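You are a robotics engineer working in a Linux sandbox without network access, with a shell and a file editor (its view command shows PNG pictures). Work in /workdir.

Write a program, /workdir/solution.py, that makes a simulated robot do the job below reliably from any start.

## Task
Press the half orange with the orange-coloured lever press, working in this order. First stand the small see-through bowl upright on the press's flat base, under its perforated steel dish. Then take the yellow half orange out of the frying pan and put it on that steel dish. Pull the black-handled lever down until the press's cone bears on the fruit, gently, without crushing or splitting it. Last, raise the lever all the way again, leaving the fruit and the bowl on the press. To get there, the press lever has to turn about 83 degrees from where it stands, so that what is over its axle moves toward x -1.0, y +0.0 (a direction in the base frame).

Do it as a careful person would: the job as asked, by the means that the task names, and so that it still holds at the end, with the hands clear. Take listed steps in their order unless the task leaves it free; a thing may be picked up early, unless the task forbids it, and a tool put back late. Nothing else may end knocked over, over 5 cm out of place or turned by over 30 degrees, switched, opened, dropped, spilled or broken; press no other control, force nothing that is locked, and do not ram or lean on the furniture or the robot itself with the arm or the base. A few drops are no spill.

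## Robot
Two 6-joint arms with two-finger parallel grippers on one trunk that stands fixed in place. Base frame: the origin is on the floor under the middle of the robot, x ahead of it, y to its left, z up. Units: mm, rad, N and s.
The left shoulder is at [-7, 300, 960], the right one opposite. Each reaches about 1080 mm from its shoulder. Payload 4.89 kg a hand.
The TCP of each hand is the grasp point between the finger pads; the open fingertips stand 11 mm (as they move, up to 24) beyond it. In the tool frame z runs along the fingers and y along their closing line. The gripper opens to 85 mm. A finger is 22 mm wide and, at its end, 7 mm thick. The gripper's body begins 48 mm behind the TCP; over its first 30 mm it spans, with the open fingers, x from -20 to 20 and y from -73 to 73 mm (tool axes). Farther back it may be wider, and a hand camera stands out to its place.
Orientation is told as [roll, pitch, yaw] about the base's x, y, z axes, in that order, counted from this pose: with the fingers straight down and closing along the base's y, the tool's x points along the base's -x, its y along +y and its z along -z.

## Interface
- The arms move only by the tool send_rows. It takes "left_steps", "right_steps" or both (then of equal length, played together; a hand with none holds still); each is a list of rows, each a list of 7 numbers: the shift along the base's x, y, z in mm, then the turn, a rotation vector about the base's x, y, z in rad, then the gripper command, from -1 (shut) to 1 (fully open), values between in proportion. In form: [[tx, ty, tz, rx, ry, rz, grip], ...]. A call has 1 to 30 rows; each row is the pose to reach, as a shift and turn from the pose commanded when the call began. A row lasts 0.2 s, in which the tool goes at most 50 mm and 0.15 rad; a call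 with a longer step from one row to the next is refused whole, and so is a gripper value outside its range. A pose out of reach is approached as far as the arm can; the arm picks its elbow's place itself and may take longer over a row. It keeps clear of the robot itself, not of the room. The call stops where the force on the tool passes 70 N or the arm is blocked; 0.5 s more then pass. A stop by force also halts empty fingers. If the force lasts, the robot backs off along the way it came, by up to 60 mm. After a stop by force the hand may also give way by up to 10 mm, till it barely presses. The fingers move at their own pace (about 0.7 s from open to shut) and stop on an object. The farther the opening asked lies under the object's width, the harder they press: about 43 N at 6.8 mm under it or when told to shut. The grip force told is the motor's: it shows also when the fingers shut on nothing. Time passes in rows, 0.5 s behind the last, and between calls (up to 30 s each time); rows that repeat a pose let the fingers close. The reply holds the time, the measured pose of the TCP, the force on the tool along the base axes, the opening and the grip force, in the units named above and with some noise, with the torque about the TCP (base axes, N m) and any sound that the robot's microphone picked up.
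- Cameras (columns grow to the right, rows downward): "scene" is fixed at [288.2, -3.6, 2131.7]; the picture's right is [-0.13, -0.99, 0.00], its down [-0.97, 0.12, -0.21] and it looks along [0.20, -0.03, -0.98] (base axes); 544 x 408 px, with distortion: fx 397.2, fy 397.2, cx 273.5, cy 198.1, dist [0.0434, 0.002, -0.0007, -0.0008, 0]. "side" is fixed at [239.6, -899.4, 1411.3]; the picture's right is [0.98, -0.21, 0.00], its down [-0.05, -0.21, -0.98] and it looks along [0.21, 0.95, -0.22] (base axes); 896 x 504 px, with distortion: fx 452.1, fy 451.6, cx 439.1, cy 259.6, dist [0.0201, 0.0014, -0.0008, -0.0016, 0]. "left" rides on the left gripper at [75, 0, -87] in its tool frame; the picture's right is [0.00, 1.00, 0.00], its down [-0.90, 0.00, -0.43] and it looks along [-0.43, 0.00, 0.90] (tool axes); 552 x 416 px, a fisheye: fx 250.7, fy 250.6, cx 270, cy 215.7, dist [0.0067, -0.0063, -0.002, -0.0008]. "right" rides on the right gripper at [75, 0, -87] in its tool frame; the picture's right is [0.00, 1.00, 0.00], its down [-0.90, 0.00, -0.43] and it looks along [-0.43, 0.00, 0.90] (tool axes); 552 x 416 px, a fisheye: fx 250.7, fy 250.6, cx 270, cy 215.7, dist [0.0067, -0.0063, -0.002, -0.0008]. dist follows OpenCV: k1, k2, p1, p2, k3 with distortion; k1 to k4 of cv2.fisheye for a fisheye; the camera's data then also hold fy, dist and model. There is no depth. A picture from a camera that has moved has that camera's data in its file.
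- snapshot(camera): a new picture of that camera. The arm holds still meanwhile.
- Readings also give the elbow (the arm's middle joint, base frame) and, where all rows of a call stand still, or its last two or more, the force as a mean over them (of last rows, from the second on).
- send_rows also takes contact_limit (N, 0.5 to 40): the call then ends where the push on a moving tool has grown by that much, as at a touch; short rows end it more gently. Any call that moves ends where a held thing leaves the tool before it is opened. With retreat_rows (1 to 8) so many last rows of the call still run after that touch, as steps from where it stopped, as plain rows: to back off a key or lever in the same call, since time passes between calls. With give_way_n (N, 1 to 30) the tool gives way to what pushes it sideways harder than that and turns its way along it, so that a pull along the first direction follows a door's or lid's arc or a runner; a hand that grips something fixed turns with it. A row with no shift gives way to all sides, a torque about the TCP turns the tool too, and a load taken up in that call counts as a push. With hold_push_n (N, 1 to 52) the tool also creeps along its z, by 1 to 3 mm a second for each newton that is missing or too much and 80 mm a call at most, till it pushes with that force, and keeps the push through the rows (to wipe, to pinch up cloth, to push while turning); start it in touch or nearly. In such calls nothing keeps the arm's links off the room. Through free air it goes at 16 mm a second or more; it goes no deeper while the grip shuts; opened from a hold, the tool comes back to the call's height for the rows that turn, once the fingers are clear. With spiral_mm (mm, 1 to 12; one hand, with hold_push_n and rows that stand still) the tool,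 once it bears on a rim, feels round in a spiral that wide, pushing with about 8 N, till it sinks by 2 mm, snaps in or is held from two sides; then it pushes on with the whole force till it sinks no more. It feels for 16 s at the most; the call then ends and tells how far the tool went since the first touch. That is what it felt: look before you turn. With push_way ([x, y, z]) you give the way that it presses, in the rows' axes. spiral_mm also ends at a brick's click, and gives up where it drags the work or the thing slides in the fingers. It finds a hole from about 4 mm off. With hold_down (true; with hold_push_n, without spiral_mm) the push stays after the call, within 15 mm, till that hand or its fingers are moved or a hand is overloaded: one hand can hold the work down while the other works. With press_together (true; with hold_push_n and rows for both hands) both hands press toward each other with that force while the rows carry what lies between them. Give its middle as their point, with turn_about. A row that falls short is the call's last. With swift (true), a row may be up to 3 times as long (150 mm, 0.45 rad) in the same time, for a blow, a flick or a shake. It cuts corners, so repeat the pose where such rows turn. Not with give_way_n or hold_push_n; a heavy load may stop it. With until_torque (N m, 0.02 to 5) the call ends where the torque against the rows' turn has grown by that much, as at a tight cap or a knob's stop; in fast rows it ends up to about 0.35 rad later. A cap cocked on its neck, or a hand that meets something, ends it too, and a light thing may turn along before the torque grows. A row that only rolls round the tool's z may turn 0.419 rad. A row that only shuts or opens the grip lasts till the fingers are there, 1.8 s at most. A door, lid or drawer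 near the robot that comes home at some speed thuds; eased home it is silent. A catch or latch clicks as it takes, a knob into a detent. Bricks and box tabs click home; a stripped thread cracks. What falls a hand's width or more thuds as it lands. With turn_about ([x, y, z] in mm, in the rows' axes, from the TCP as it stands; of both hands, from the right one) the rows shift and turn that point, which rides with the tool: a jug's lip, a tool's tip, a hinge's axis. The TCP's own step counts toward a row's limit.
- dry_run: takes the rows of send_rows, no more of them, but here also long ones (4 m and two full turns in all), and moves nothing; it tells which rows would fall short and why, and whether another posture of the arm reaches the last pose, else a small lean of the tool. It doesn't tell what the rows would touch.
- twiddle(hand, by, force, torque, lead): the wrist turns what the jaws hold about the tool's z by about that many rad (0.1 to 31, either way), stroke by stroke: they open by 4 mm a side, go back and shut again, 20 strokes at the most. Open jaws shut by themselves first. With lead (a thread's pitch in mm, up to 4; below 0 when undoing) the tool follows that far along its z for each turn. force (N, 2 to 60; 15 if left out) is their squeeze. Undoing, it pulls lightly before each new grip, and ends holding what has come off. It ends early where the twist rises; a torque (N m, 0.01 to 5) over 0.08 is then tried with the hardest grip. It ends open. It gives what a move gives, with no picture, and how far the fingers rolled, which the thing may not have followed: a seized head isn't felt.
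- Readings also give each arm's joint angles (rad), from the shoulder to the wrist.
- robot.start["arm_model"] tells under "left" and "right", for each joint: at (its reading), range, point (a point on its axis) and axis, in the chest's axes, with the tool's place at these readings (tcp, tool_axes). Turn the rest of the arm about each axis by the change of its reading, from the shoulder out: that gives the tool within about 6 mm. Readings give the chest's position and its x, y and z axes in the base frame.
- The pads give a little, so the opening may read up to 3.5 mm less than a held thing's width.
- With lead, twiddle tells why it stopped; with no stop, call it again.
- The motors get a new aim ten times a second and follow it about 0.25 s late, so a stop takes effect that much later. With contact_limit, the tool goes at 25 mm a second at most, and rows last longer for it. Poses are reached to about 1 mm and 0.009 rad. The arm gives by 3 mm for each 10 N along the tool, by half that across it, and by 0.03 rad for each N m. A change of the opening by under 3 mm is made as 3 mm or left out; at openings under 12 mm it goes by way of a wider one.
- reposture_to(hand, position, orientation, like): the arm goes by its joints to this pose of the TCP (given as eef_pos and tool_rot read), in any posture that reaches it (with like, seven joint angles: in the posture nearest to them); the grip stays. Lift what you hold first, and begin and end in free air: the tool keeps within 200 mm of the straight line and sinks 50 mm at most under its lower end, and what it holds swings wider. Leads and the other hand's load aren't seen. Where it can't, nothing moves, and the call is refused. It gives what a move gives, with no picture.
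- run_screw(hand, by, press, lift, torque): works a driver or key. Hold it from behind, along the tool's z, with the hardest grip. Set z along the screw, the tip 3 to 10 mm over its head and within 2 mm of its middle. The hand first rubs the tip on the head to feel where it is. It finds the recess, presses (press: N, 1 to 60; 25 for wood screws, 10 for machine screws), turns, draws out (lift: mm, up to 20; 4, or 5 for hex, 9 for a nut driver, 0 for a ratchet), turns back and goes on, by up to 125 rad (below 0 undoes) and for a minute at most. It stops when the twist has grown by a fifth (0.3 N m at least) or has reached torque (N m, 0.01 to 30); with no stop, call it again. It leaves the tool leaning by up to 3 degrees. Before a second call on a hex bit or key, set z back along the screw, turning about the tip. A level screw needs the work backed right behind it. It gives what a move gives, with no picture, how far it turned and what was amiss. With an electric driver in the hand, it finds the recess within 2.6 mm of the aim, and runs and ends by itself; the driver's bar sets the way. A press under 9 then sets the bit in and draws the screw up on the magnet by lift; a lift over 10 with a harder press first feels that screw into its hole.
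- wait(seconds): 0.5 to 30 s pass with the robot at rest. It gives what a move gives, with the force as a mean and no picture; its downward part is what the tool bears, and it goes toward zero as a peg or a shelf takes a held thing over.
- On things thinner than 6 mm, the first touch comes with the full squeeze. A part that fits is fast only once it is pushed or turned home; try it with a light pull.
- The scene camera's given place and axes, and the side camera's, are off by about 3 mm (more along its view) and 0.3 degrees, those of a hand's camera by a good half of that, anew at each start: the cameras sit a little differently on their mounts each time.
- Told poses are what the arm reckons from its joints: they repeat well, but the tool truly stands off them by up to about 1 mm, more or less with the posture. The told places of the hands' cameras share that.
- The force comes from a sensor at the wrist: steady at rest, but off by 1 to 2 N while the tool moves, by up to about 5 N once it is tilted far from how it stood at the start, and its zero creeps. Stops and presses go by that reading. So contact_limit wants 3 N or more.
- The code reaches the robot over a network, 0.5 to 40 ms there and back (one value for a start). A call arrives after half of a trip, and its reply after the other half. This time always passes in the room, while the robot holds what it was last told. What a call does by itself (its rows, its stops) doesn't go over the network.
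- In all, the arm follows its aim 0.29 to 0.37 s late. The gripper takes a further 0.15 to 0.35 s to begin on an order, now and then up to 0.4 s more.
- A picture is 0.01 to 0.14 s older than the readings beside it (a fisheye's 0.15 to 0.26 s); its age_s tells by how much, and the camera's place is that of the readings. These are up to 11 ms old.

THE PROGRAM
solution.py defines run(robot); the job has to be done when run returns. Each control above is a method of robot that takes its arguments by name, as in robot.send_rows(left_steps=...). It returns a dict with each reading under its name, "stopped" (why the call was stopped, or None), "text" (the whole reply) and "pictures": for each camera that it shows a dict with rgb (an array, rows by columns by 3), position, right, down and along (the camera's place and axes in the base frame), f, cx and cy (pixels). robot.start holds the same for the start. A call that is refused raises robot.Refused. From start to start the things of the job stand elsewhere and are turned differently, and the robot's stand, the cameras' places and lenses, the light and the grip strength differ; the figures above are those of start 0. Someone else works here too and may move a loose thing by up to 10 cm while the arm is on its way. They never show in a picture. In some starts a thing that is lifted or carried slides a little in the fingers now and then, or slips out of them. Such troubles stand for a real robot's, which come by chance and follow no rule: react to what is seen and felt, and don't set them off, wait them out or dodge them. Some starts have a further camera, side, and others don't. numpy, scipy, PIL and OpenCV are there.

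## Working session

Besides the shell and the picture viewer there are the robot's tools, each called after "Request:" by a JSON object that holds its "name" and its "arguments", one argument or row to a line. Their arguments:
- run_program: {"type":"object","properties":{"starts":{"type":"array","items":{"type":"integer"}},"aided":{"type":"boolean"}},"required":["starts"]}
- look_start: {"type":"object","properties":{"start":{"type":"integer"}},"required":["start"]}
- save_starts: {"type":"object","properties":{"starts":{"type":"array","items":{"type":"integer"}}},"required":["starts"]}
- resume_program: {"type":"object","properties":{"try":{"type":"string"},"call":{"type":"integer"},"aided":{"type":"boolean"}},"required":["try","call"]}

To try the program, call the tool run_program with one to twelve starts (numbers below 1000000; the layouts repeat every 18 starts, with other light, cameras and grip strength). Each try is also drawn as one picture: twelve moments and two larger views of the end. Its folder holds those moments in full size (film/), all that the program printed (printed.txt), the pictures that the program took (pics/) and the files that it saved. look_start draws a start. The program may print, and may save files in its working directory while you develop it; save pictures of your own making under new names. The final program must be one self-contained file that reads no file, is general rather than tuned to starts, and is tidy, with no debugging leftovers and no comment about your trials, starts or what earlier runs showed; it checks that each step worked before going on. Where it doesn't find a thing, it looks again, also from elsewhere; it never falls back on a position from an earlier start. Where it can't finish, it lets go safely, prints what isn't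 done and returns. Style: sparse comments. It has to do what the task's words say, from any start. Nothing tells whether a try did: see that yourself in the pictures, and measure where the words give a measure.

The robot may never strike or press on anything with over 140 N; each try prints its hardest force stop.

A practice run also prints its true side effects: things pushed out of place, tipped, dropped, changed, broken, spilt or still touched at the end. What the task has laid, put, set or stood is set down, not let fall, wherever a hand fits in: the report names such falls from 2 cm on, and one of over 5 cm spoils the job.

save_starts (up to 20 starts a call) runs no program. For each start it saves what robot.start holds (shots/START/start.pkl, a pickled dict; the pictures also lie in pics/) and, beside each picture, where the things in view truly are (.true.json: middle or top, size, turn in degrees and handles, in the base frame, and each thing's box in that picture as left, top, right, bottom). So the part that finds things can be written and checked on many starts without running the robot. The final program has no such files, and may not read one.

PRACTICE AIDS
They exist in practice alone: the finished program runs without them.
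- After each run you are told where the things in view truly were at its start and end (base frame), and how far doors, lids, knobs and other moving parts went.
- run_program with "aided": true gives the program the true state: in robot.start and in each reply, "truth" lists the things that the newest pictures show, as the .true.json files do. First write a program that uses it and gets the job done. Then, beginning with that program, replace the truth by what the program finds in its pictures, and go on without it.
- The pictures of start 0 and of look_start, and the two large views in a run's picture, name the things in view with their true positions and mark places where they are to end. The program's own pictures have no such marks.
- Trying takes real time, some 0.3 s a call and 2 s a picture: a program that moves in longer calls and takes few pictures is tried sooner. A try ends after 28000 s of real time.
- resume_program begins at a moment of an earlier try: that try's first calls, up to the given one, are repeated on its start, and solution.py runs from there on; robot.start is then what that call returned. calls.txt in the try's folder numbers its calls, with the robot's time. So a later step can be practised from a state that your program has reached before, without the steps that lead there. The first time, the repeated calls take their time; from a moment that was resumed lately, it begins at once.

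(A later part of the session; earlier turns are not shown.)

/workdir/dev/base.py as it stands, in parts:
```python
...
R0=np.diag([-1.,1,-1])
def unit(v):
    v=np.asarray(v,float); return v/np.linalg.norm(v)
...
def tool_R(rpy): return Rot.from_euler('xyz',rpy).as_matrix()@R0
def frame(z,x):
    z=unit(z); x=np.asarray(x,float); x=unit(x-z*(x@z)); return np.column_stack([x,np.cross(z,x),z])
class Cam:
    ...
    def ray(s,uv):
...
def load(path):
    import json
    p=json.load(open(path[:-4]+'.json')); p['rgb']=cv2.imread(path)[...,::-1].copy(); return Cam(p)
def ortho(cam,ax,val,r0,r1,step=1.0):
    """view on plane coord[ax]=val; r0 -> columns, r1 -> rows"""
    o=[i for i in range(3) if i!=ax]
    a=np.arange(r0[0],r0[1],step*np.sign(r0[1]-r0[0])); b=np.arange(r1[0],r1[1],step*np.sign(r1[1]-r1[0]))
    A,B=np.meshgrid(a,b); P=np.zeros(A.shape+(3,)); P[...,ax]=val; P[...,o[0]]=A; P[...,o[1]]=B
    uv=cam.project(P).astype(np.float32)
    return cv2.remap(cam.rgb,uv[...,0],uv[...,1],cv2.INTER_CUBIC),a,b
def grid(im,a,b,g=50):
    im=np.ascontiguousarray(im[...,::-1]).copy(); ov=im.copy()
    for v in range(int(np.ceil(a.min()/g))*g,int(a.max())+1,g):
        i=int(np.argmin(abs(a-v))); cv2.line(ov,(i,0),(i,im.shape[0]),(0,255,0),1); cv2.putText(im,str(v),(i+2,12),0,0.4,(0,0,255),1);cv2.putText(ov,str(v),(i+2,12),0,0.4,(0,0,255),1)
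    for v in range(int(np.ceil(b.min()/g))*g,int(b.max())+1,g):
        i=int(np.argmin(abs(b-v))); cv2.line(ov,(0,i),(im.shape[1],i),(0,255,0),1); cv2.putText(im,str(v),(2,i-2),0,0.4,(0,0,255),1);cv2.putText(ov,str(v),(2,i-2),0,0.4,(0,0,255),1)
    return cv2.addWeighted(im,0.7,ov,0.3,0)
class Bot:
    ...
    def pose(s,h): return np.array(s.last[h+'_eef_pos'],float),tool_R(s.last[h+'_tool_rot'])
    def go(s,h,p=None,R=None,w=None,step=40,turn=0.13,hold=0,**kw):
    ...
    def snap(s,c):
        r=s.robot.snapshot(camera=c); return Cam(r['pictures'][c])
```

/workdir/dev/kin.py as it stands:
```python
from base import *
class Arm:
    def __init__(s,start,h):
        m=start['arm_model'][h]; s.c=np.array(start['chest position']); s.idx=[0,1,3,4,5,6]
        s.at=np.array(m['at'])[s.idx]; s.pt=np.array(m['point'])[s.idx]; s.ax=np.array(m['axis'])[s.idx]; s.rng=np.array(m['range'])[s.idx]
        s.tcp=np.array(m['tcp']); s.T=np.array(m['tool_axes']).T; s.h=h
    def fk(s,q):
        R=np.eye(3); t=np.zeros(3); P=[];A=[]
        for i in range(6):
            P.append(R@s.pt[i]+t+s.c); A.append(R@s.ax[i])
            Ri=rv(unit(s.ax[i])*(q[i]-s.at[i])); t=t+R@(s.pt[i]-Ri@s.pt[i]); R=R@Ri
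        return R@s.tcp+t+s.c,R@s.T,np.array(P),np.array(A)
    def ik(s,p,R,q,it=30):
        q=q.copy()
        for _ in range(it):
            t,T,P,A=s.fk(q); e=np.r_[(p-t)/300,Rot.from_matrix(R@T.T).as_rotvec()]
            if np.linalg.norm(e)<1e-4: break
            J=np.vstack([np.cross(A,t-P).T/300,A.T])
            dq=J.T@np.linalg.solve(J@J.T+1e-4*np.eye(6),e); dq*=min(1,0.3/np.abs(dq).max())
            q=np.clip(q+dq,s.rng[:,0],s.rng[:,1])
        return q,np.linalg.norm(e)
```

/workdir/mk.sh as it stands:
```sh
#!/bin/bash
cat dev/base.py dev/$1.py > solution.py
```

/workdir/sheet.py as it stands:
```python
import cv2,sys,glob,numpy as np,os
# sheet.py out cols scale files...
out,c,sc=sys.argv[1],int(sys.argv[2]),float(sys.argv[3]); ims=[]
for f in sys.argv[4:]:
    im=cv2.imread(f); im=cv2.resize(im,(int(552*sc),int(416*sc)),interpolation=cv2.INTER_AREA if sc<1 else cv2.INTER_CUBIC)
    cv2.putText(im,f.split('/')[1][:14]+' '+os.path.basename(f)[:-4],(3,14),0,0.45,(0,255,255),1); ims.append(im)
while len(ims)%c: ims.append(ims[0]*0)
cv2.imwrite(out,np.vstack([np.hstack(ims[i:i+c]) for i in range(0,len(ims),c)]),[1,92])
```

View /workdir/v/a.jpg

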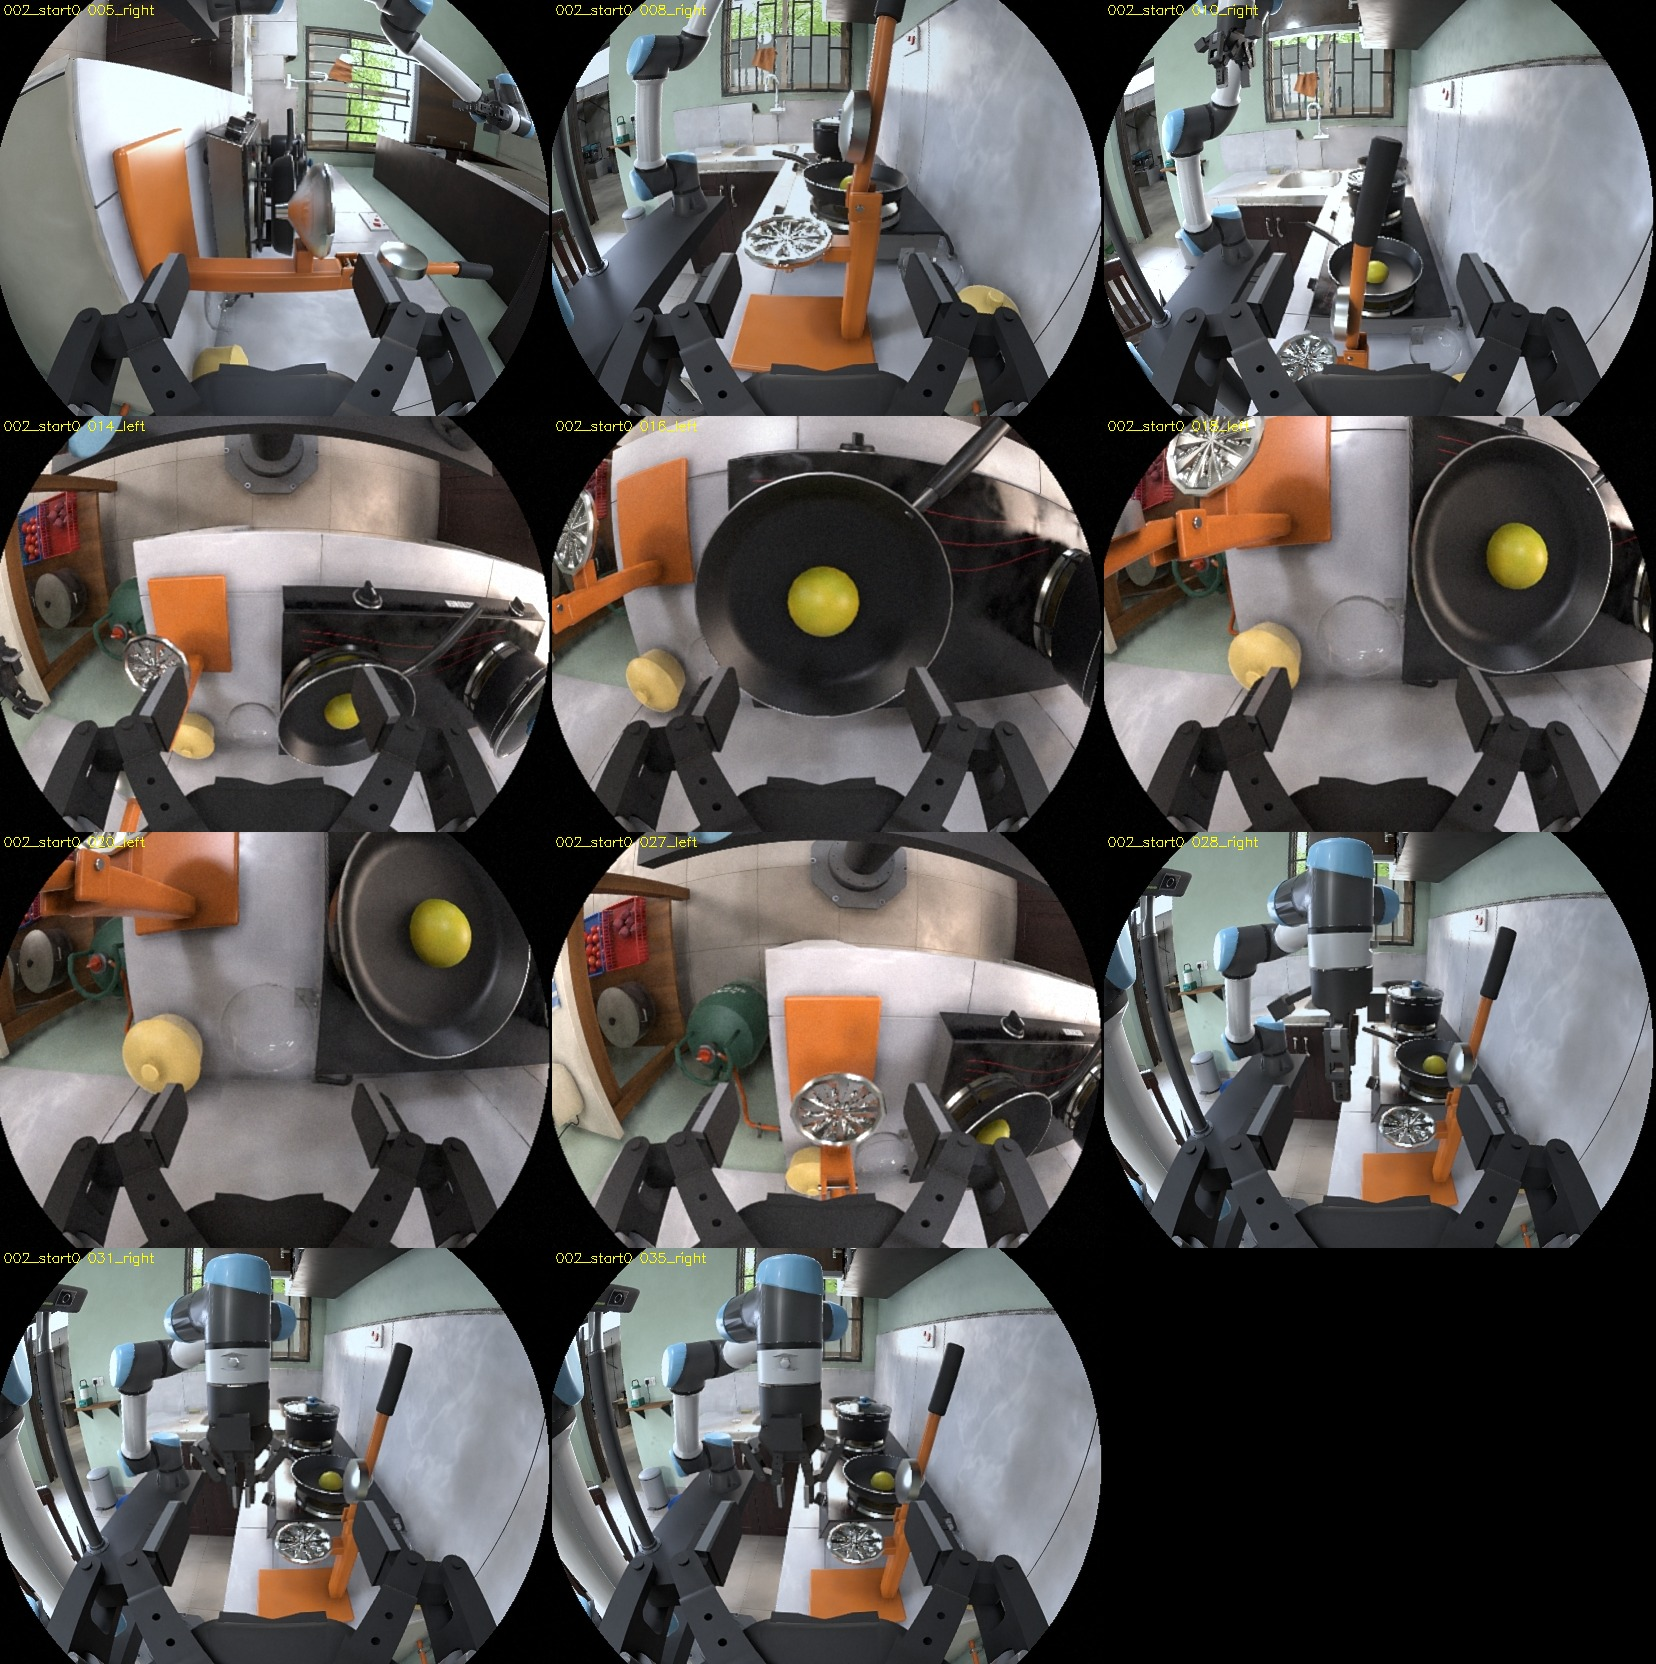

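```bash
cd /workdir/dev; python3 -c "
from base import *
P='../runs/002_start0/pics/'
def O(n,ax,v,r0,r1,st,g=20,off=(0,0)):
    im,a,b=ortho(load(P+n+'.png'),ax,v,r0,r1,st); return grid(im,a-off[0],b-off[1],g)
A=O('005_right',1,-160,(440,680),(1220,860),0.5,off=(540,0))
B=O('028_right',1,-180,(320,560),(1480,1120),0.5,off=(440,1150))
C=O('035_right',1,-180,(320,560),(1480,1120),0.5,off=(440,1150))
cv2.imwrite('../v/a.png',np.hstack([A,B,C]))
A=O('018_left',2,907,(680,900),(60,-160),0.5)
B=O('020_left',2,907,(680,900),(60,-160),0.5)
C=O('014_left',2,907,(680,900),(60,-160),0.5)
D=O('027_left',2,874,(430,650),(-50,-270),0.5,off=(540,-160))
E=O('027_left',2,1032,(430,650),(-50,-270),0.5,off=(540,-160))
F=O('018_left',2,874,(480,700),(-50,-270),0.5,off=(540,-160))
cv2.imwrite('../v/b.png',np.vstack([np.hstack([A,B,C]),np.hstack([D,E,F])]))
"
```

```text
(no output)
```

View /workdir/v/a.png

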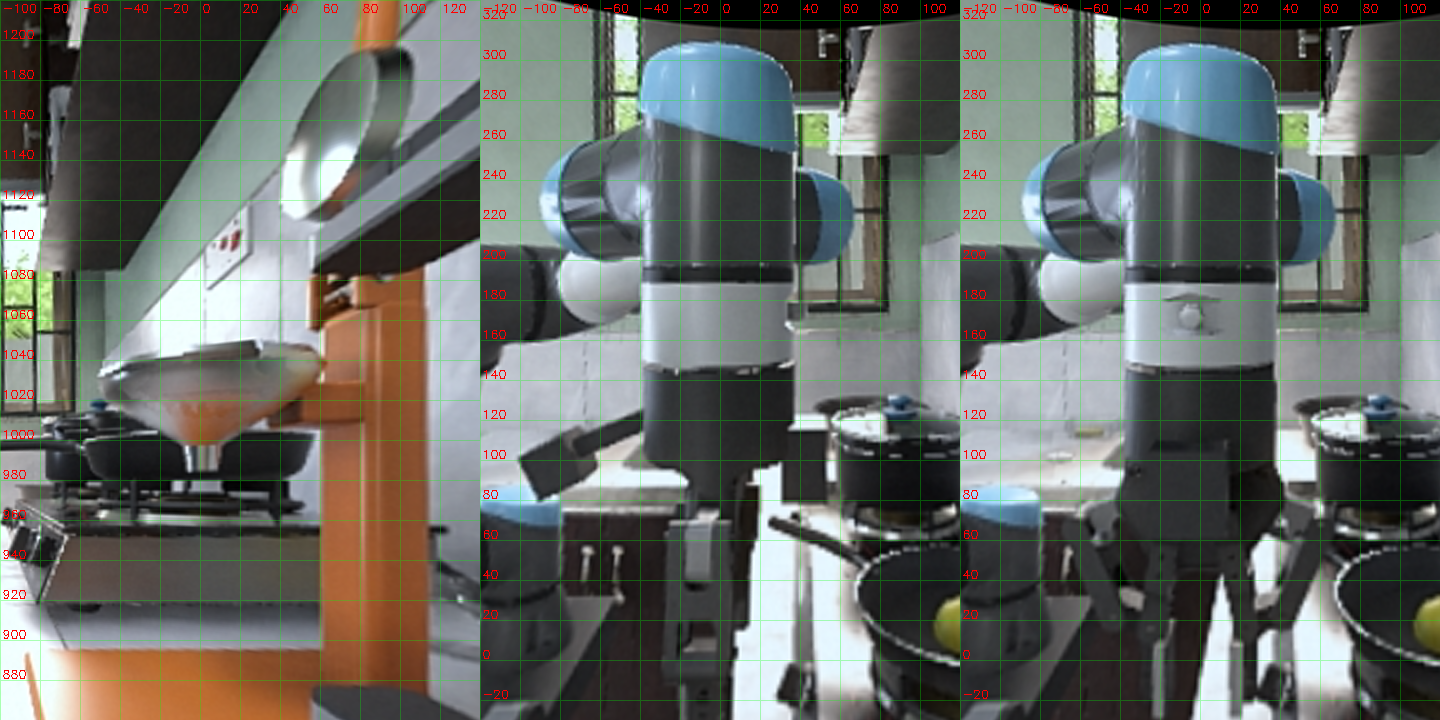

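View /workdir/v/b.png

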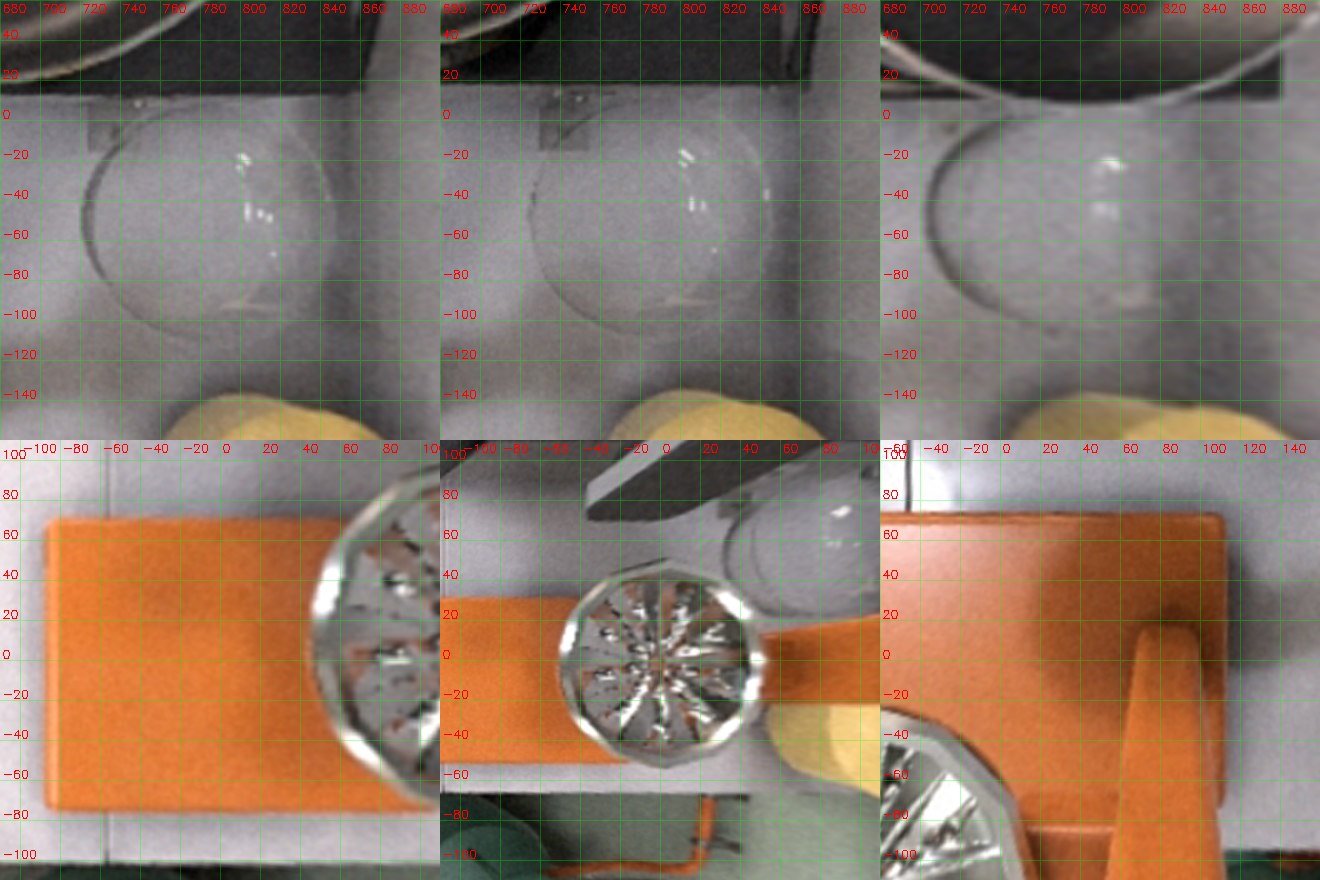

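```bash
cd /workdir/dev; python3 -c "
from base import *
P='../runs/002_start0/pics/'
def O(n,ax,v,r0,r1,st,g=20,off=(540,-160),P=P):
    im,a,b=ortho(load(P+n+'.png'),ax,v,r0,r1,st); return grid(im,a-off[0],b-off[1],g)
A=O('016_left',2,1030,(420,900),(280,-200),0.8,40)
B=O('018_left',2,945,(420,900),(280,-200),0.8,40)
C=O('020_left',2,925,(660,900),(-40,-280),0.4,20)
D=O('008_right',1,-160,(480,720),(1260,1020),0.4,20,off=(540,0))
cv2.imwrite('../v/a.png',np.vstack([np.hstack([A,B]),np.hstack([C,D])]))
def tri(obs):
    A=np.zeros((3,3));b=np.zeros(3)
    for f,uv in obs:
        c=load(f); d=c.ray(uv); M=np.eye(3)-np.outer(d,d); A+=M; b+=M@c.pos
    return np.round(np.linalg.solve(A,b)-[540,-160,0])
print('stove back corner',tri([(P+'014_left.png',(279,338)),(P+'020_left.png',(314,243)),(P+'018_left.png',(299,265))]))
print('stove front top',tri([(P+'014_left.png',(283,197)),(P+'027_left.png',(399,208))]))
print('stove front bot',tri([(P+'014_left.png',(283,170)),(P+'027_left.png',(389,181))]))
"
```

```text
stove back corner [290. 170. 943.]
stove front top [-39. 171. 931.]
stove front bot [-66. 173. 880.]
```

View /workdir/v/a.png

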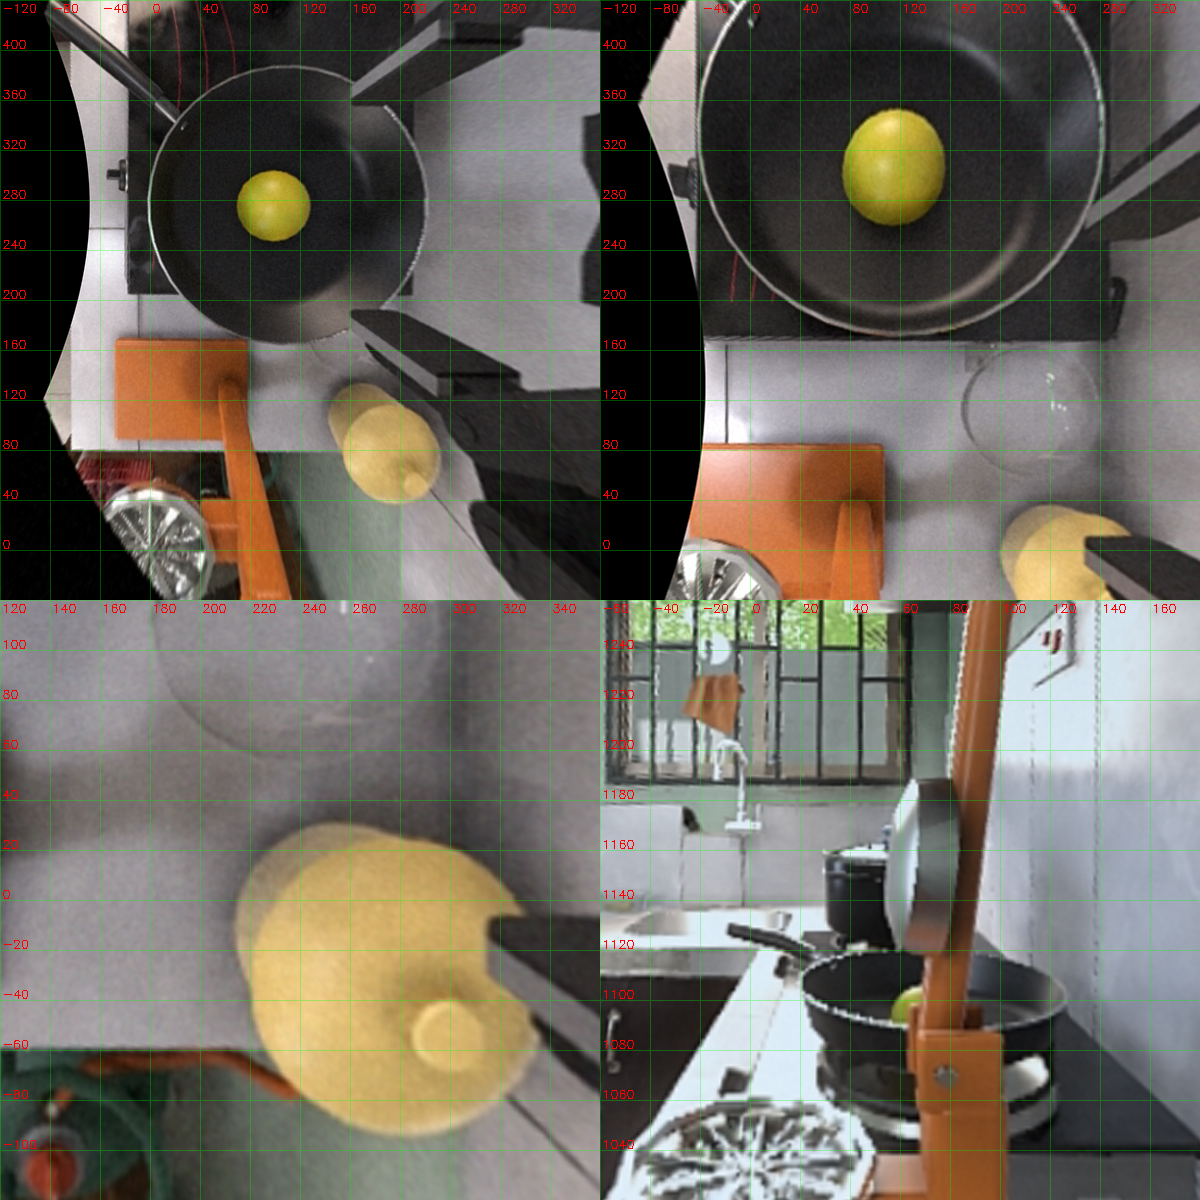

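```bash
cd /workdir/dev; cat > world.py <<'E'
from kin import *
def sd_box(P,lo,hi):
    lo=np.array(lo,float);hi=np.array(hi,float); q=np.abs(P-(lo+hi)/2)-(hi-lo)/2
    return np.linalg.norm(np.maximum(q,0),axis=-1)+np.minimum(q.max(-1),0)
def sd_cone(P,c,z0,r0,z1,r1):
    r=np.hypot(P[...,0]-c[0],P[...,1]-c[1]); z=P[...,2]
    t=np.clip(((r-r0)*(r1-r0)+(z-z0)*(z1-z0))/((r1-r0)**2+(z1-z0)**2),0,1)
    side=np.hypot(r-r0-t*(r1-r0),z-z0-t*(z1-z0))
    d=np.minimum(side,np.minimum(np.hypot(np.maximum(r-r0,0),z-z0),np.hypot(np.maximum(r-r1,0),z-z1)))
    inside=(z>z0)&(z<z1)&(r<r0+(z-z0)/(z1-z0)*(r1-r0))
    return np.where(inside,-d,d)
def sd_rod(P,a,b,r):
    a=np.array(a,float);d=np.array(b,float)-a; t=np.clip((P-a)@d/(d@d),0,1)
    return np.linalg.norm(P-a-t[...,None]*d,axis=-1)-r
def world(P):
    return dict(counter=sd_box(P,(-130,-105,0),(400,2000,860)),wall=340-P[...,0],cab=sd_box(P,(30,-2000,1540),(400,2000,2500)),
     base=sd_box(P,(-90,-73,850),(110,73,874)),column=sd_box(P,(66,-19,850),(101,19,1092)),arm=sd_box(P,(30,-12,1005),(70,12,1030)),
     dish=np.minimum(np.minimum(sd_cone(P,(0,0),997,9,1024,50),sd_cone(P,(0,0),1023,52,1037,52)),sd_cone(P,(0,0),984,8,1000,8)),
     lever=sd_rod(P,(78,0,1078),(112,0,1348),14),pad=sd_box(P,(54,-36,1118),(90,36,1190)),
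     stove=sd_box(P,(-66,171,850),(295,900,944)),pan=sd_cone(P,(110,277),940,95,1031,112),panh=sd_rod(P,(25,345,1025),(-95,442,1040),12),
     pot=np.minimum(sd_cone(P,(281,-35),860,52,927,60),sd_cone(P,(281,-35),926,60,957,12)),big=sd_cone(P,(115,702),940,150,1150,150))
def hand_spheres(w):
    S=[];tip=24-13*(w/85)**2.5
    for s in(-1,1):
        for x in(-7,7):
            for z in(tip-4,tip-14,tip-24,tip-34): S.append((x,s*(w/2+4),z,4))
        kn=46+w*0.17
        for x in(-8,8):
            for t in np.linspace(0,1,4): S.append((x,s*((w/2+14)*(1-t)+kn*t),(tip-44)*(1-t)-64*t,11))
        S.append((0,s*35,-75,20)); S.append((0,s*12,-66,20))
    for z in range(-115,-290,-30): S.append((0,0,z,39))
    for y in(-10,10):
        S+= [(82,y,-98,20),(55,y,-112,12),(-46,y,-88,12),(-46,y,-106,12)]
    return np.array(S,float)
def arm_spheres(arm,q):
    t,T,P,A=arm.fk(q); wc=t-T[:,2]*242; S=[]
    for a,b,r in((P[2],P[3],48),(P[3]+unit(P[3]-P[4])*20,P[4]+unit(P[4]-P[3])*0,42),(P[4]+unit(P[4]-wc)*22,wc,41)):
        for u in np.linspace(0,1,10): S.append([*(a+u*(b-a)),r])
    return np.array(S)
def clear(p,R,w,D,arm=None,q=None,skip=()):
    S=hand_spheres(w); P=S[:,:3]@R.T+p; r=S[:,3]
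    if arm is not None:
        A=arm_spheres(arm,q); P=np.vstack([P,A[:,:3]]); r=np.r_[r,A[:,3]]
    W=world(P-D); o={k:(round(float((v-r).min())),int((v-r).argmin())) for k,v in W.items() if k not in skip}
    return sorted(o.items(),key=lambda t:t[1][0])[:3]
E
cat > ex2.py <<'E'
def run(robot):
    b=Bot(robot)
    def T(n,r=None): return {t['name']:t for t in (r or b.last)['truth']}.get(n)
    D=np.array(T('press dish')['top'])*[1,1,0]; B=np.array(T('clear bowl')['centre']); B[2]=907
    def rep(tag):
        r=robot.snapshot(camera='left'); t=T('clear bowl',r); L=b.last
        print(tag,L['clock'],np.round(b.pose('left')[0]-D,1),'w',L['left_width'],L['left_gripper_force'],'F',L['left_contact_force'],L['left_wrist_torque'],'bowl',t and (np.array(t['centre'])-D,t['tilt'],t['foot_top_z']))
    th=np.radians(20); z=np.array([np.sin(th),0,-np.cos(th)]); R=frame(z,[0,-1,0])
    b.go('left',D+[-100,150,1200]); b.go('left',D+[100,150,1180]); b.go('left',D+[170,140,1120],R,w=50); rep('a')
    g=B+[-61,0,0]
    b.go('left',g-z*90+[0,20,0]); rep('b')
    b.go('left',g-z*40); rep('c')
    b.go('left',g+z*0,contact_limit=6); rep('d')
    b.go('left',w=0,hold=5); rep('e')
    b.go('left',g+[0,0,30],hold=3); rep('f')
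    b.go('left',g+[0,0,100],hold=3); rep('g')
    b.go('right',D+[-180,-200,1250]);b.go('right',D+[-100,-230,1150],frame([0,1,0],[0,0,1]))
    b.go('right',D+[180,-180,1100]); b.go('right',D+[200,-160,1000],frame([0,1,.45],[0,0,1]));b.snap('right')
    b.go('right',D+[220,-160,1050],frame([0,1,0],[0,0,1]));b.snap('right')
    b.go('left',g+[0,0,170],hold=3); rep('h'); b.snap('right');b.snap('side');b.snap('scene')
    b.go('right',D+[220,-60,1030],frame([0,1,0.3],[0,0,1]));b.snap('right')
    b.go('left',g+[0,0,20],hold=3); rep('i');b.go('left',g+[0,0,-10],contact_limit=5); rep('j')
    b.go('left',w=40,hold=4); rep('k');b.go('left',g-z*40); rep('l')
E
python3 -c "
from world import *
st=pickle.load(open('../shots/15/start.pkl','rb')); D=np.array([640,-160,0]); L=Arm(st,'left'); Rr=Arm(st,'right')
th=np.radians(20); z=np.array([np.sin(th),0,-np.cos(th)]); R=frame(z,[0,-1,0]); g=D+[204,88,907]
q=L.at
for p,Rx in((D+[-100,150,1200],R0),(D+[100,150,1180],R0),(D+[170,140,1120],R),(g-z*90+[0,20,0],R),(g-z*40,R),(g,R),(g+[0,0,100],R),(g+[0,0,170],R)):
    q,e=L.ik(p,Rx,q); print(np.round(q,2),round(e,3),clear(p,Rx,50,D,L,q))
q=Rr.at
for p,Rx in((D+[-180,-200,1250],R0),(D+[-100,-230,1150],frame([0,1,0],[0,0,1])),(D+[180,-180,1100],frame([0,1,0],[0,0,1])),(D+[200,-160,1000],frame([0,1,.45],[0,0,1])),(D+[220,-60,1030],frame([0,1,0.3],[0,0,1]))):
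    q,e=Rr.ik(p,Rx,q,100); print(np.round(q,2),round(e,3),clear(p,Rx,85,D,Rr,q))
"; cd ..; ./mk.sh ex2
```

```text
[0.52 0.35 1.   1.36 1.57 0.52] 0.0 [('cab', (111, 41)), ('pad', (157, 8)), ('dish', (174, 0))]
[ 0.39  1.95  0.03 -1.15  1.57  0.4 ] 3.294 [('counter', (-267, 59)), ('cab', (56, 41)), ('stove', (63, 53))]
[ 0.35  0.28  2.46 -1.15  1.22  1.43] 2.773 [('pad', (27, 46)), ('lever', (32, 46)), ('pan', (64, 18))]
[ 0.5   0.44  2.36 -1.15  1.76  1.82] 2.638 [('column', (10, 46)), ('lever', (24, 46)), ('pan', (30, 48))]
[ 0.48  0.57  2.29 -1.15  1.76  1.99] 2.594 [('pad', (14, 41)), ('pan', (24, 49)), ('column', (26, 46))]
[ 0.46  0.65  2.23 -1.15  1.73  2.  ] 2.552 [('counter', (18, 18)), ('pad', (18, 41)), ('pan', (31, 49))]
[ 0.45  0.48  2.3  -1.15  1.72  2.  ] 2.688 [('pad', (30, 39)), ('lever', (36, 41)), ('column', (40, 46))]
[ 0.45  0.37  2.34 -1.15  1.72  2.  ] 2.791 [('lever', (35, 41)), ('pad', (47, 37)), ('column', (62, 33))]
[-0.19 -0.22  1.49  1.27  1.57 -0.19] 0.0 [('cab', (172, 41)), ('pad', (256, 26)), ('dish', (269, 18))]
[-0.67  0.32  1.55  0.29  0.67  0.  ] 0.0 [('dish', (203, 18)), ('pad', (212, 18)), ('column', (238, 18))]
[-0.38  1.08  0.38 -0.11  0.38 -0.  ] 0.0 [('wall', (89, 29)), ('pad', (140, 4)), ('column', (153, 0))]
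[-0.32  1.92  0.03 -1.15  0.53 -0.89] 0.639 [('wall', (69, 29)), ('pot', (88, 18)), ('counter', (120, 44))]
[-0.21  1.69  0.03 -1.12  0.36 -0.94] 0.642 [('wall', (39, 70)), ('pot', (47, 48)), ('column', (75, 0))]
```

```bash
cd /workdir/dev; cat > kin.py <<'E'
from base import *
UP=np.array([0.,0,1])
def nrm(v): return v/np.linalg.norm(v,axis=-1,keepdims=True)
class Arm:
    def __init__(s,start,h):
        m=start['arm_model'][h]; pt=np.array(m['point'])+start['chest position']; ax=np.array(m['axis'])
        s.base=pt[0]; a=ax[1]; flat=lambda v:np.linalg.norm(v-a*(v@a))
        s.off=(pt[5]-pt[0])@a; s.fore_off=(pt[4]-pt[0])@a; s.l1=flat(pt[3]-pt[1]); s.l2=flat(pt[4]-pt[3])
        s.l3=(pt[6]-pt[5])@ax[5]; s.l3=abs(s.l3); tcp=np.array(m['tcp'])+start['chest position']; s.l4=(tcp-pt[5])@np.array(m['tool_axes'][2]); s.h=h
    def solve(s,p,R):
        z=R[...,2]; wc=p-s.l4*z; w=wc-s.base; rho=np.hypot(w[...,0],w[...,1])
        psi=np.arctan2(w[...,1],w[...,0])-np.arcsin(np.clip(s.off/rho,-1,1)); o=0*psi
        f=np.stack([np.cos(psi),np.sin(psi),o],-1); a=np.stack([-np.sin(psi),np.cos(psi),o],-1)
        v=np.cross(z,a); sw=np.linalg.norm(v,axis=-1); v=v/sw[...,None]
        w2=wc-s.l3*v; h=((w2-s.base)*f).sum(-1); u=w2[...,2]-s.base[2]; d=np.hypot(h,u)
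        q1=np.arctan2(h,u)-np.arccos(np.clip((d*d+s.l1**2-s.l2**2)/(2*d*s.l1),-1,1))
        q2=np.arccos(np.clip((d*d-s.l1**2-s.l2**2)/(2*s.l1*s.l2),-1,1))
        el=s.base+s.l1*(f*np.sin(q1)[...,None]+UP*np.cos(q1)[...,None])+a*s.fore_off
        w1=w2+a*(s.fore_off-s.off)
        q3=q1+q2-np.arctan2(-v[...,2],(v*f).sum(-1)); sg=np.sign(s.off)
        q4=np.arccos(np.clip(sg*(z*a).sum(-1),-1,1))
        q5=sg*np.arctan2((v*R[...,1]).sum(-1),-(v*R[...,0]).sum(-1))
        return dict(q=np.stack([psi*sg,q1,q2,q3,q4,q5],-1),slack=s.l1+s.l2-d,rho=rho,el=el,w1=w1,w2=w2,wc=wc,d=d)
E
python3 - <<'E'
s=open('world.py').read()
i=s.index('def arm_spheres'); 
s=s[:i]+'''def arm_spheres(k):
    S=[]
    for a,b,r in((k['el'],k['w1'],48),(k['w1']+unit(k['w1']-k['w2'])*22,k['w2'],42),(k['w2']+unit(k['w2']-k['wc'])*22,k['wc'],41)):
        for u in np.linspace(0,1,10): S.append([*(a+u*(b-a)),r])
    return np.array(S)
def clear(p,R,w,D,arm,skip=()):
    S=hand_spheres(w); P=S[:,:3]@R.T+p; r=S[:,3]; k=arm.solve(p,R)
    A=arm_spheres(k); P=np.vstack([P,A[:,:3]]); r=np.r_[r,A[:,3]]
    W=world(P-D); o={k:(round(float((v-r).min())),int((v-r).argmin())) for k,v in W.items() if k not in skip}
    return np.round(k['q'],2).tolist(),round(k['slack']),round(k['rho']),sorted(o.items(),key=lambda t:t[1][0])[:3]
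'''
open('world.py','w').write(s)
E
python3 -c "
from world import *
st=pickle.load(open('../shots/0/start.pkl','rb')); D=np.array([540,-160,0]); L=Arm(st,'left'); Rr=Arm(st,'right')
print(vars(L))
for a,h in((L,'left'),(Rr,'right')): print(a.solve(np.array(st[h+'_eef_pos']),tool_R(st[h+'_tool_rot']))['q'].round(3),st[h+'_joint angles'])
print(L.solve(np.array([439.9, -179.5, 1149.8]),tool_R([-0.005, -0.002, -1.567]))['q'].round(3),[0.815, 0.517, 0.0, 0.894, 1.408, 1.566, -0.752])
print(Rr.solve(np.array([580.2, -310.0, 1099.5]),tool_R([0.728, 1.562, -0.838]))['q'].round(3),[-0.501, 0.382, 0.0, 1.59, 0.415, 0.504, 0.007])
th=np.radians(20); z=np.array([np.sin(th),0,-np.cos(th)]); R=frame(z,[0,-1,0]); g=D+[204,88,907]
for p,Rx in((D+[-100,150,1200],R0),(D+[100,150,1180],R0),(D+[170,140,1120],R),(g-z*90+[0,20,0],R),(g-z*40,R),(g,R),(g+[0,0,100],R),(g+[0,0,170],R)):
    print(clear(p,Rx,50,D,L))
for p,Rx in((D+[-180,-200,1250],R0),(D+[-100,-230,1150],frame([0,1,0],[0,0,1])),(D+[180,-180,1100],frame([0,1,0],[0,0,1])),(D+[200,-160,1000],frame([0,1,.45],[0,0,1])),(D+[220,-60,1030],frame([0,1,0.3],[0,0,1]))):
    print(clear(p,Rx,85,D,Rr))
"
```

```text
{'base': array([ 60. , 419.9, 959.8]), 'off': np.float64(-134.01893999999993), 'fore_off': np.float64(-6.949579999999959), 'l1': np.float64(424.97009401178053), 'l2': np.float64(392.03762266326635), 'l3': np.float64(100.02993999999998), 'l4': np.float64(242.09813000000028), 'h': 'left'}
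[0.512 0.268 0.347 0.614 1.573 0.51 ] [0.511, 0.267, 0.0, 0.351, 0.616, 1.571, 0.51]
[ 0.281 -0.059  0.738  0.679  1.571  0.281] [0.281, -0.059, 0.0, 0.738, 0.677, 1.571, 0.281]
[ 0.814  0.517  0.892  1.408  1.566 -0.753] [0.815, 0.517, 0.0, 0.894, 1.408, 1.566, -0.752]
[-0.5    0.382  1.59   0.415  0.505  0.006] [-0.501, 0.382, 0.0, 1.59, 0.415, 0.504, 0.007]
([0.61, 0.17, 1.24, 1.41, 1.57, 0.61], 152, 574, [('cab', (111, 41)), ('pad', (157, 8)), ('dish', (174, 0))])
([0.45, 0.58, 0.72, 1.3, 1.57, 0.45], 52, 722, [('cab', (56, 41)), ('pad', (64, 13)), ('lever', (71, 15))])
([0.47, 0.54, 1.05, 1.9, 1.73, 2.02], 110, 718, [('pad', (27, 46)), ('lever', (32, 46)), ('pan', (64, 18))])
([0.51, 0.65, 1.21, 2.16, 1.74, 2.05], 144, 740, [('column', (10, 46)), ('lever', (24, 46)), ('pan', (30, 48))])
([0.52, 0.75, 1.16, 2.21, 1.74, 2.07], 133, 766, [('pad', (14, 79)), ('pan', (24, 49)), ('column', (26, 46))])
([0.51, 0.81, 1.15, 2.27, 1.74, 2.06], 132, 777, [('counter', (18, 18)), ('pad', (18, 41)), ('pan', (25, 59))])
([0.51, 0.73, 1.02, 2.06, 1.74, 2.06], 104, 777, [('pad', (30, 39)), ('lever', (36, 41)), ('column', (40, 46))])
([0.51, 0.71, 0.88, 1.9, 1.74, 2.06], 77, 777, [('lever', (34, 79)), ('pad', (47, 37)), ('column', (62, 33))])
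([-0.26, -0.46, 1.63, 1.18, 1.57, -0.26], 257, 306, [('cab', (172, 41)), ('pad', (256, 26)), ('dish', (269, 18))])
([-0.82, 0.11, 1.81, 0.34, 0.82, 0.0], 312, 435, [('dish', (203, 18)), ('pad', (212, 18)), ('column', (238, 18))])
([-0.44, 0.73, 1.05, 0.2, 0.44, 0.0], 109, 680, [('wall', (89, 29)), ('pad', (140, 4)), ('column', (153, 0))])
([-0.37, 1.19, 0.78, -0.49, 0.55, -0.81], 62, 691, [('wall', (10, 70)), ('pot', (88, 18)), ('counter', (120, 44))])
([-0.24, 1.16, 0.69, -0.63, 0.37, -0.87], 48, 701, [('wall', (-14, 70)), ('pot', (47, 48)), ('column', (75, 0))])
```

```bash
cd /workdir; python3 - <<'E'
s=open('dev/ex2.py').read()
s=s.replace(" b.go('right',D+[200,-160,1000],frame([0,1,.45],[0,0,1]));b.snap('right')"," b.go('right',D+[180,-120,980]);b.snap('right')")
s=s.replace("b.go('right',D+[220,-160,1050],frame([0,1,0],[0,0,1]));b.snap('right')","b.go('right',D+[200,-60,1000]);b.snap('right')")
s=s.replace("    b.go('right',D+[220,-60,1030],frame([0,1,0.3],[0,0,1]));b.snap('right')\n","")
open('dev/ex2.py','w').write(s)
E
./mk.sh ex2
```

```text
(no output)
```

Request:
{"name": "run_program", "arguments": {
  "starts": [14],
  "aided": true
}}

```text
start 14: the program ran to its end; ended at 39 s after 36 calls; force stops 0; side effects: none; picture: runs/003_start14/film.png
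truly, at the start (base frame, mm): clear bowl middle [805.0, -72.0, 883.0], turned 0.0 degrees; press foot top [535.0, -160.0, 874.0], turned -90.0 degrees; orange half middle [650.0, 115.0, 1005.0], turned 0.0 degrees; press dish top [540.0, -160.0, 1032.0], turned -90.0 degrees; press lever middle [627.0, -160.0, 1221.0], turned to 95.0 degrees (shut 0.0, open 95.0); ginger root middle [663.0, -289.0, 1574.0], turned 60.0 degrees; steel plate middle [700.0, -300.0, 1570.0], turned 0.0 degrees; yellow-rimmed sieve middle [700.0, -334.0, 1610.0], turned -90.0 degrees
truly, at the end (base frame, mm): clear bowl middle [806.0, -72.0, 883.0], turned 0.0 degrees; press dish top [540.0, -160.0, 1032.0], turned -90.0 degrees; press lever middle [627.0, -160.0, 1221.0], turned to 95.0 degrees (shut 0.0, open 95.0); salt bowl lid middle [822.0, -195.0, 939.0], turned 0.0 degrees; salt bowl middle [822.0, -195.0, 891.0], turned 0.0 degrees; citrus press middle [555.0, -160.0, 976.0], turned -90.0 degrees; frying pan middle [592.0, 162.0, 1016.0], turned 141.0 degrees; right stove knob middle [475.0, 155.0, 911.0], turned to 0.0 degrees (shut 0.0, open 160.0)
truly, parts that move: press lever turns from 0 (shut) to 95 (open) degrees: 95 at the start, 95 to 95 on the way, 95 at the end; right stove knob turns from 0 (shut) to 160 (open) degrees: 0 at the start, 0 to 0 on the way, 0 at the end
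a 7.2 [ 170.5  139.6 1120.2] w 50.3 0.1 F [-0.9, -0.3, 0.0] [0.05, -0.1, 0.03] bowl (array([265.,  88., 883.]), 0, [860.0, 907.0])
b 8.7 [173.  107.9 991.5] w 50.3 0.0 F [-0.4, -0.3, 0.3] [0.06, -0.02, 0.05] bowl (array([265.,  88., 883.]), 0, [860.0, 907.0])
c 9.8 [190.6  88.6 944.5] w 50.3 0.2 F [-0.1, -0.6, 0.1] [0.08, -0.01, 0.05] bowl (array([265.,  88., 883.]), 0, [860.0, 907.0])
d 12.1 [203.7  88.2 906.9] w 50.3 0.0 F [-0.4, -0.6, 0.2] [0.09, -0.02, 0.06] bowl (array([265.,  88., 883.]), 0, [860.0, 907.0])
e 14.8 [203.7  88.2 906.6] w 8.1 22.9 F [-0.3, -0.7, 0.1] [0.11, 0.0, 0.07] bowl (array([265.,  88., 885.]), 2, [860.0, 911.0])
f 16.3 [204.2  87.8 937.1] w 8.1 22.9 F [-0.3, -0.5, -0.6] [0.06, 0.0, 0.02] bowl (array([266.,  88., 916.]), 2, [890.0, 941.0])
g 18.0 [ 203.6   88.2 1007.2] w 8.1 22.7 F [-0.5, -0.9, -0.7] [0.13, -0.04, 0.04] bowl (array([265.,  88., 986.]), 2, [961.0, 1012.0])
h 31.7 [ 204.4   88.4 1077.8] w 8.1 22.9 F [-0.2, -0.5, -0.9] [0.08, -0.01, 0.03] bowl (array([ 266.,   88., 1056.]), 2, [1031.0, 1082.0])
i 33.9 [203.9  87.9 926.5] w 8.1 22.9 F [-0.1, -0.5, -0.4] [0.06, 0.01, 0.06] bowl (array([265.,  88., 905.]), 2, [879.0, 931.0])
STOP left stopped in row 1 (left hand): the force on the tool changed by as much as was asked; the commanded pose now lies on the row's line, as far along as the tool got
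j 35.7 [203.8  87.6 906. ] w 8.1 22.3 F [-0.1, -0.2, 1.2] [0.02, -0.02, 0.03] bowl (array([266.,  88., 885.]), 2, [859.0, 911.0])
k 38.0 [203.8  87.6 906. ] w 40.0 0.1 F [-0.1, -0.4, 0.0] [0.06, 0.0, 0.05] bowl (array([266.,  88., 883.]), 0, [860.0, 907.0])
l 39.1 [190.5  88.6 944.4] w 39.6 0.1 F [-0.2, -0.6, -0.2] [0.09, -0.02, 0.02] bowl (array([266.,  88., 883.]), 0, [860.0, 907.0])
```

```bash
cd /workdir; ls runs/003_start14/pics/*.png | xargs -n1 basename | tr '\n' ' '; python3 sheet.py v/a.jpg 3 1 $(ls runs/003_start14/pics/*_{right,left}.png | sort | grep -v 000_ | sed -n '1p;2p;3p;5p;7p;8p;9p;11p;15p')
```

```text
000_left.png 000_right.png 000_scene.png 000_side.png 005_left.png 007_left.png 009_left.png 011_left.png 014_left.png 016_left.png 018_left.png 025_right.png 027_right.png 030_left.png 031_right.png 032_side.png 033_scene.png 035_left.png 037_left.png 040_left.png 042_left.png 
```

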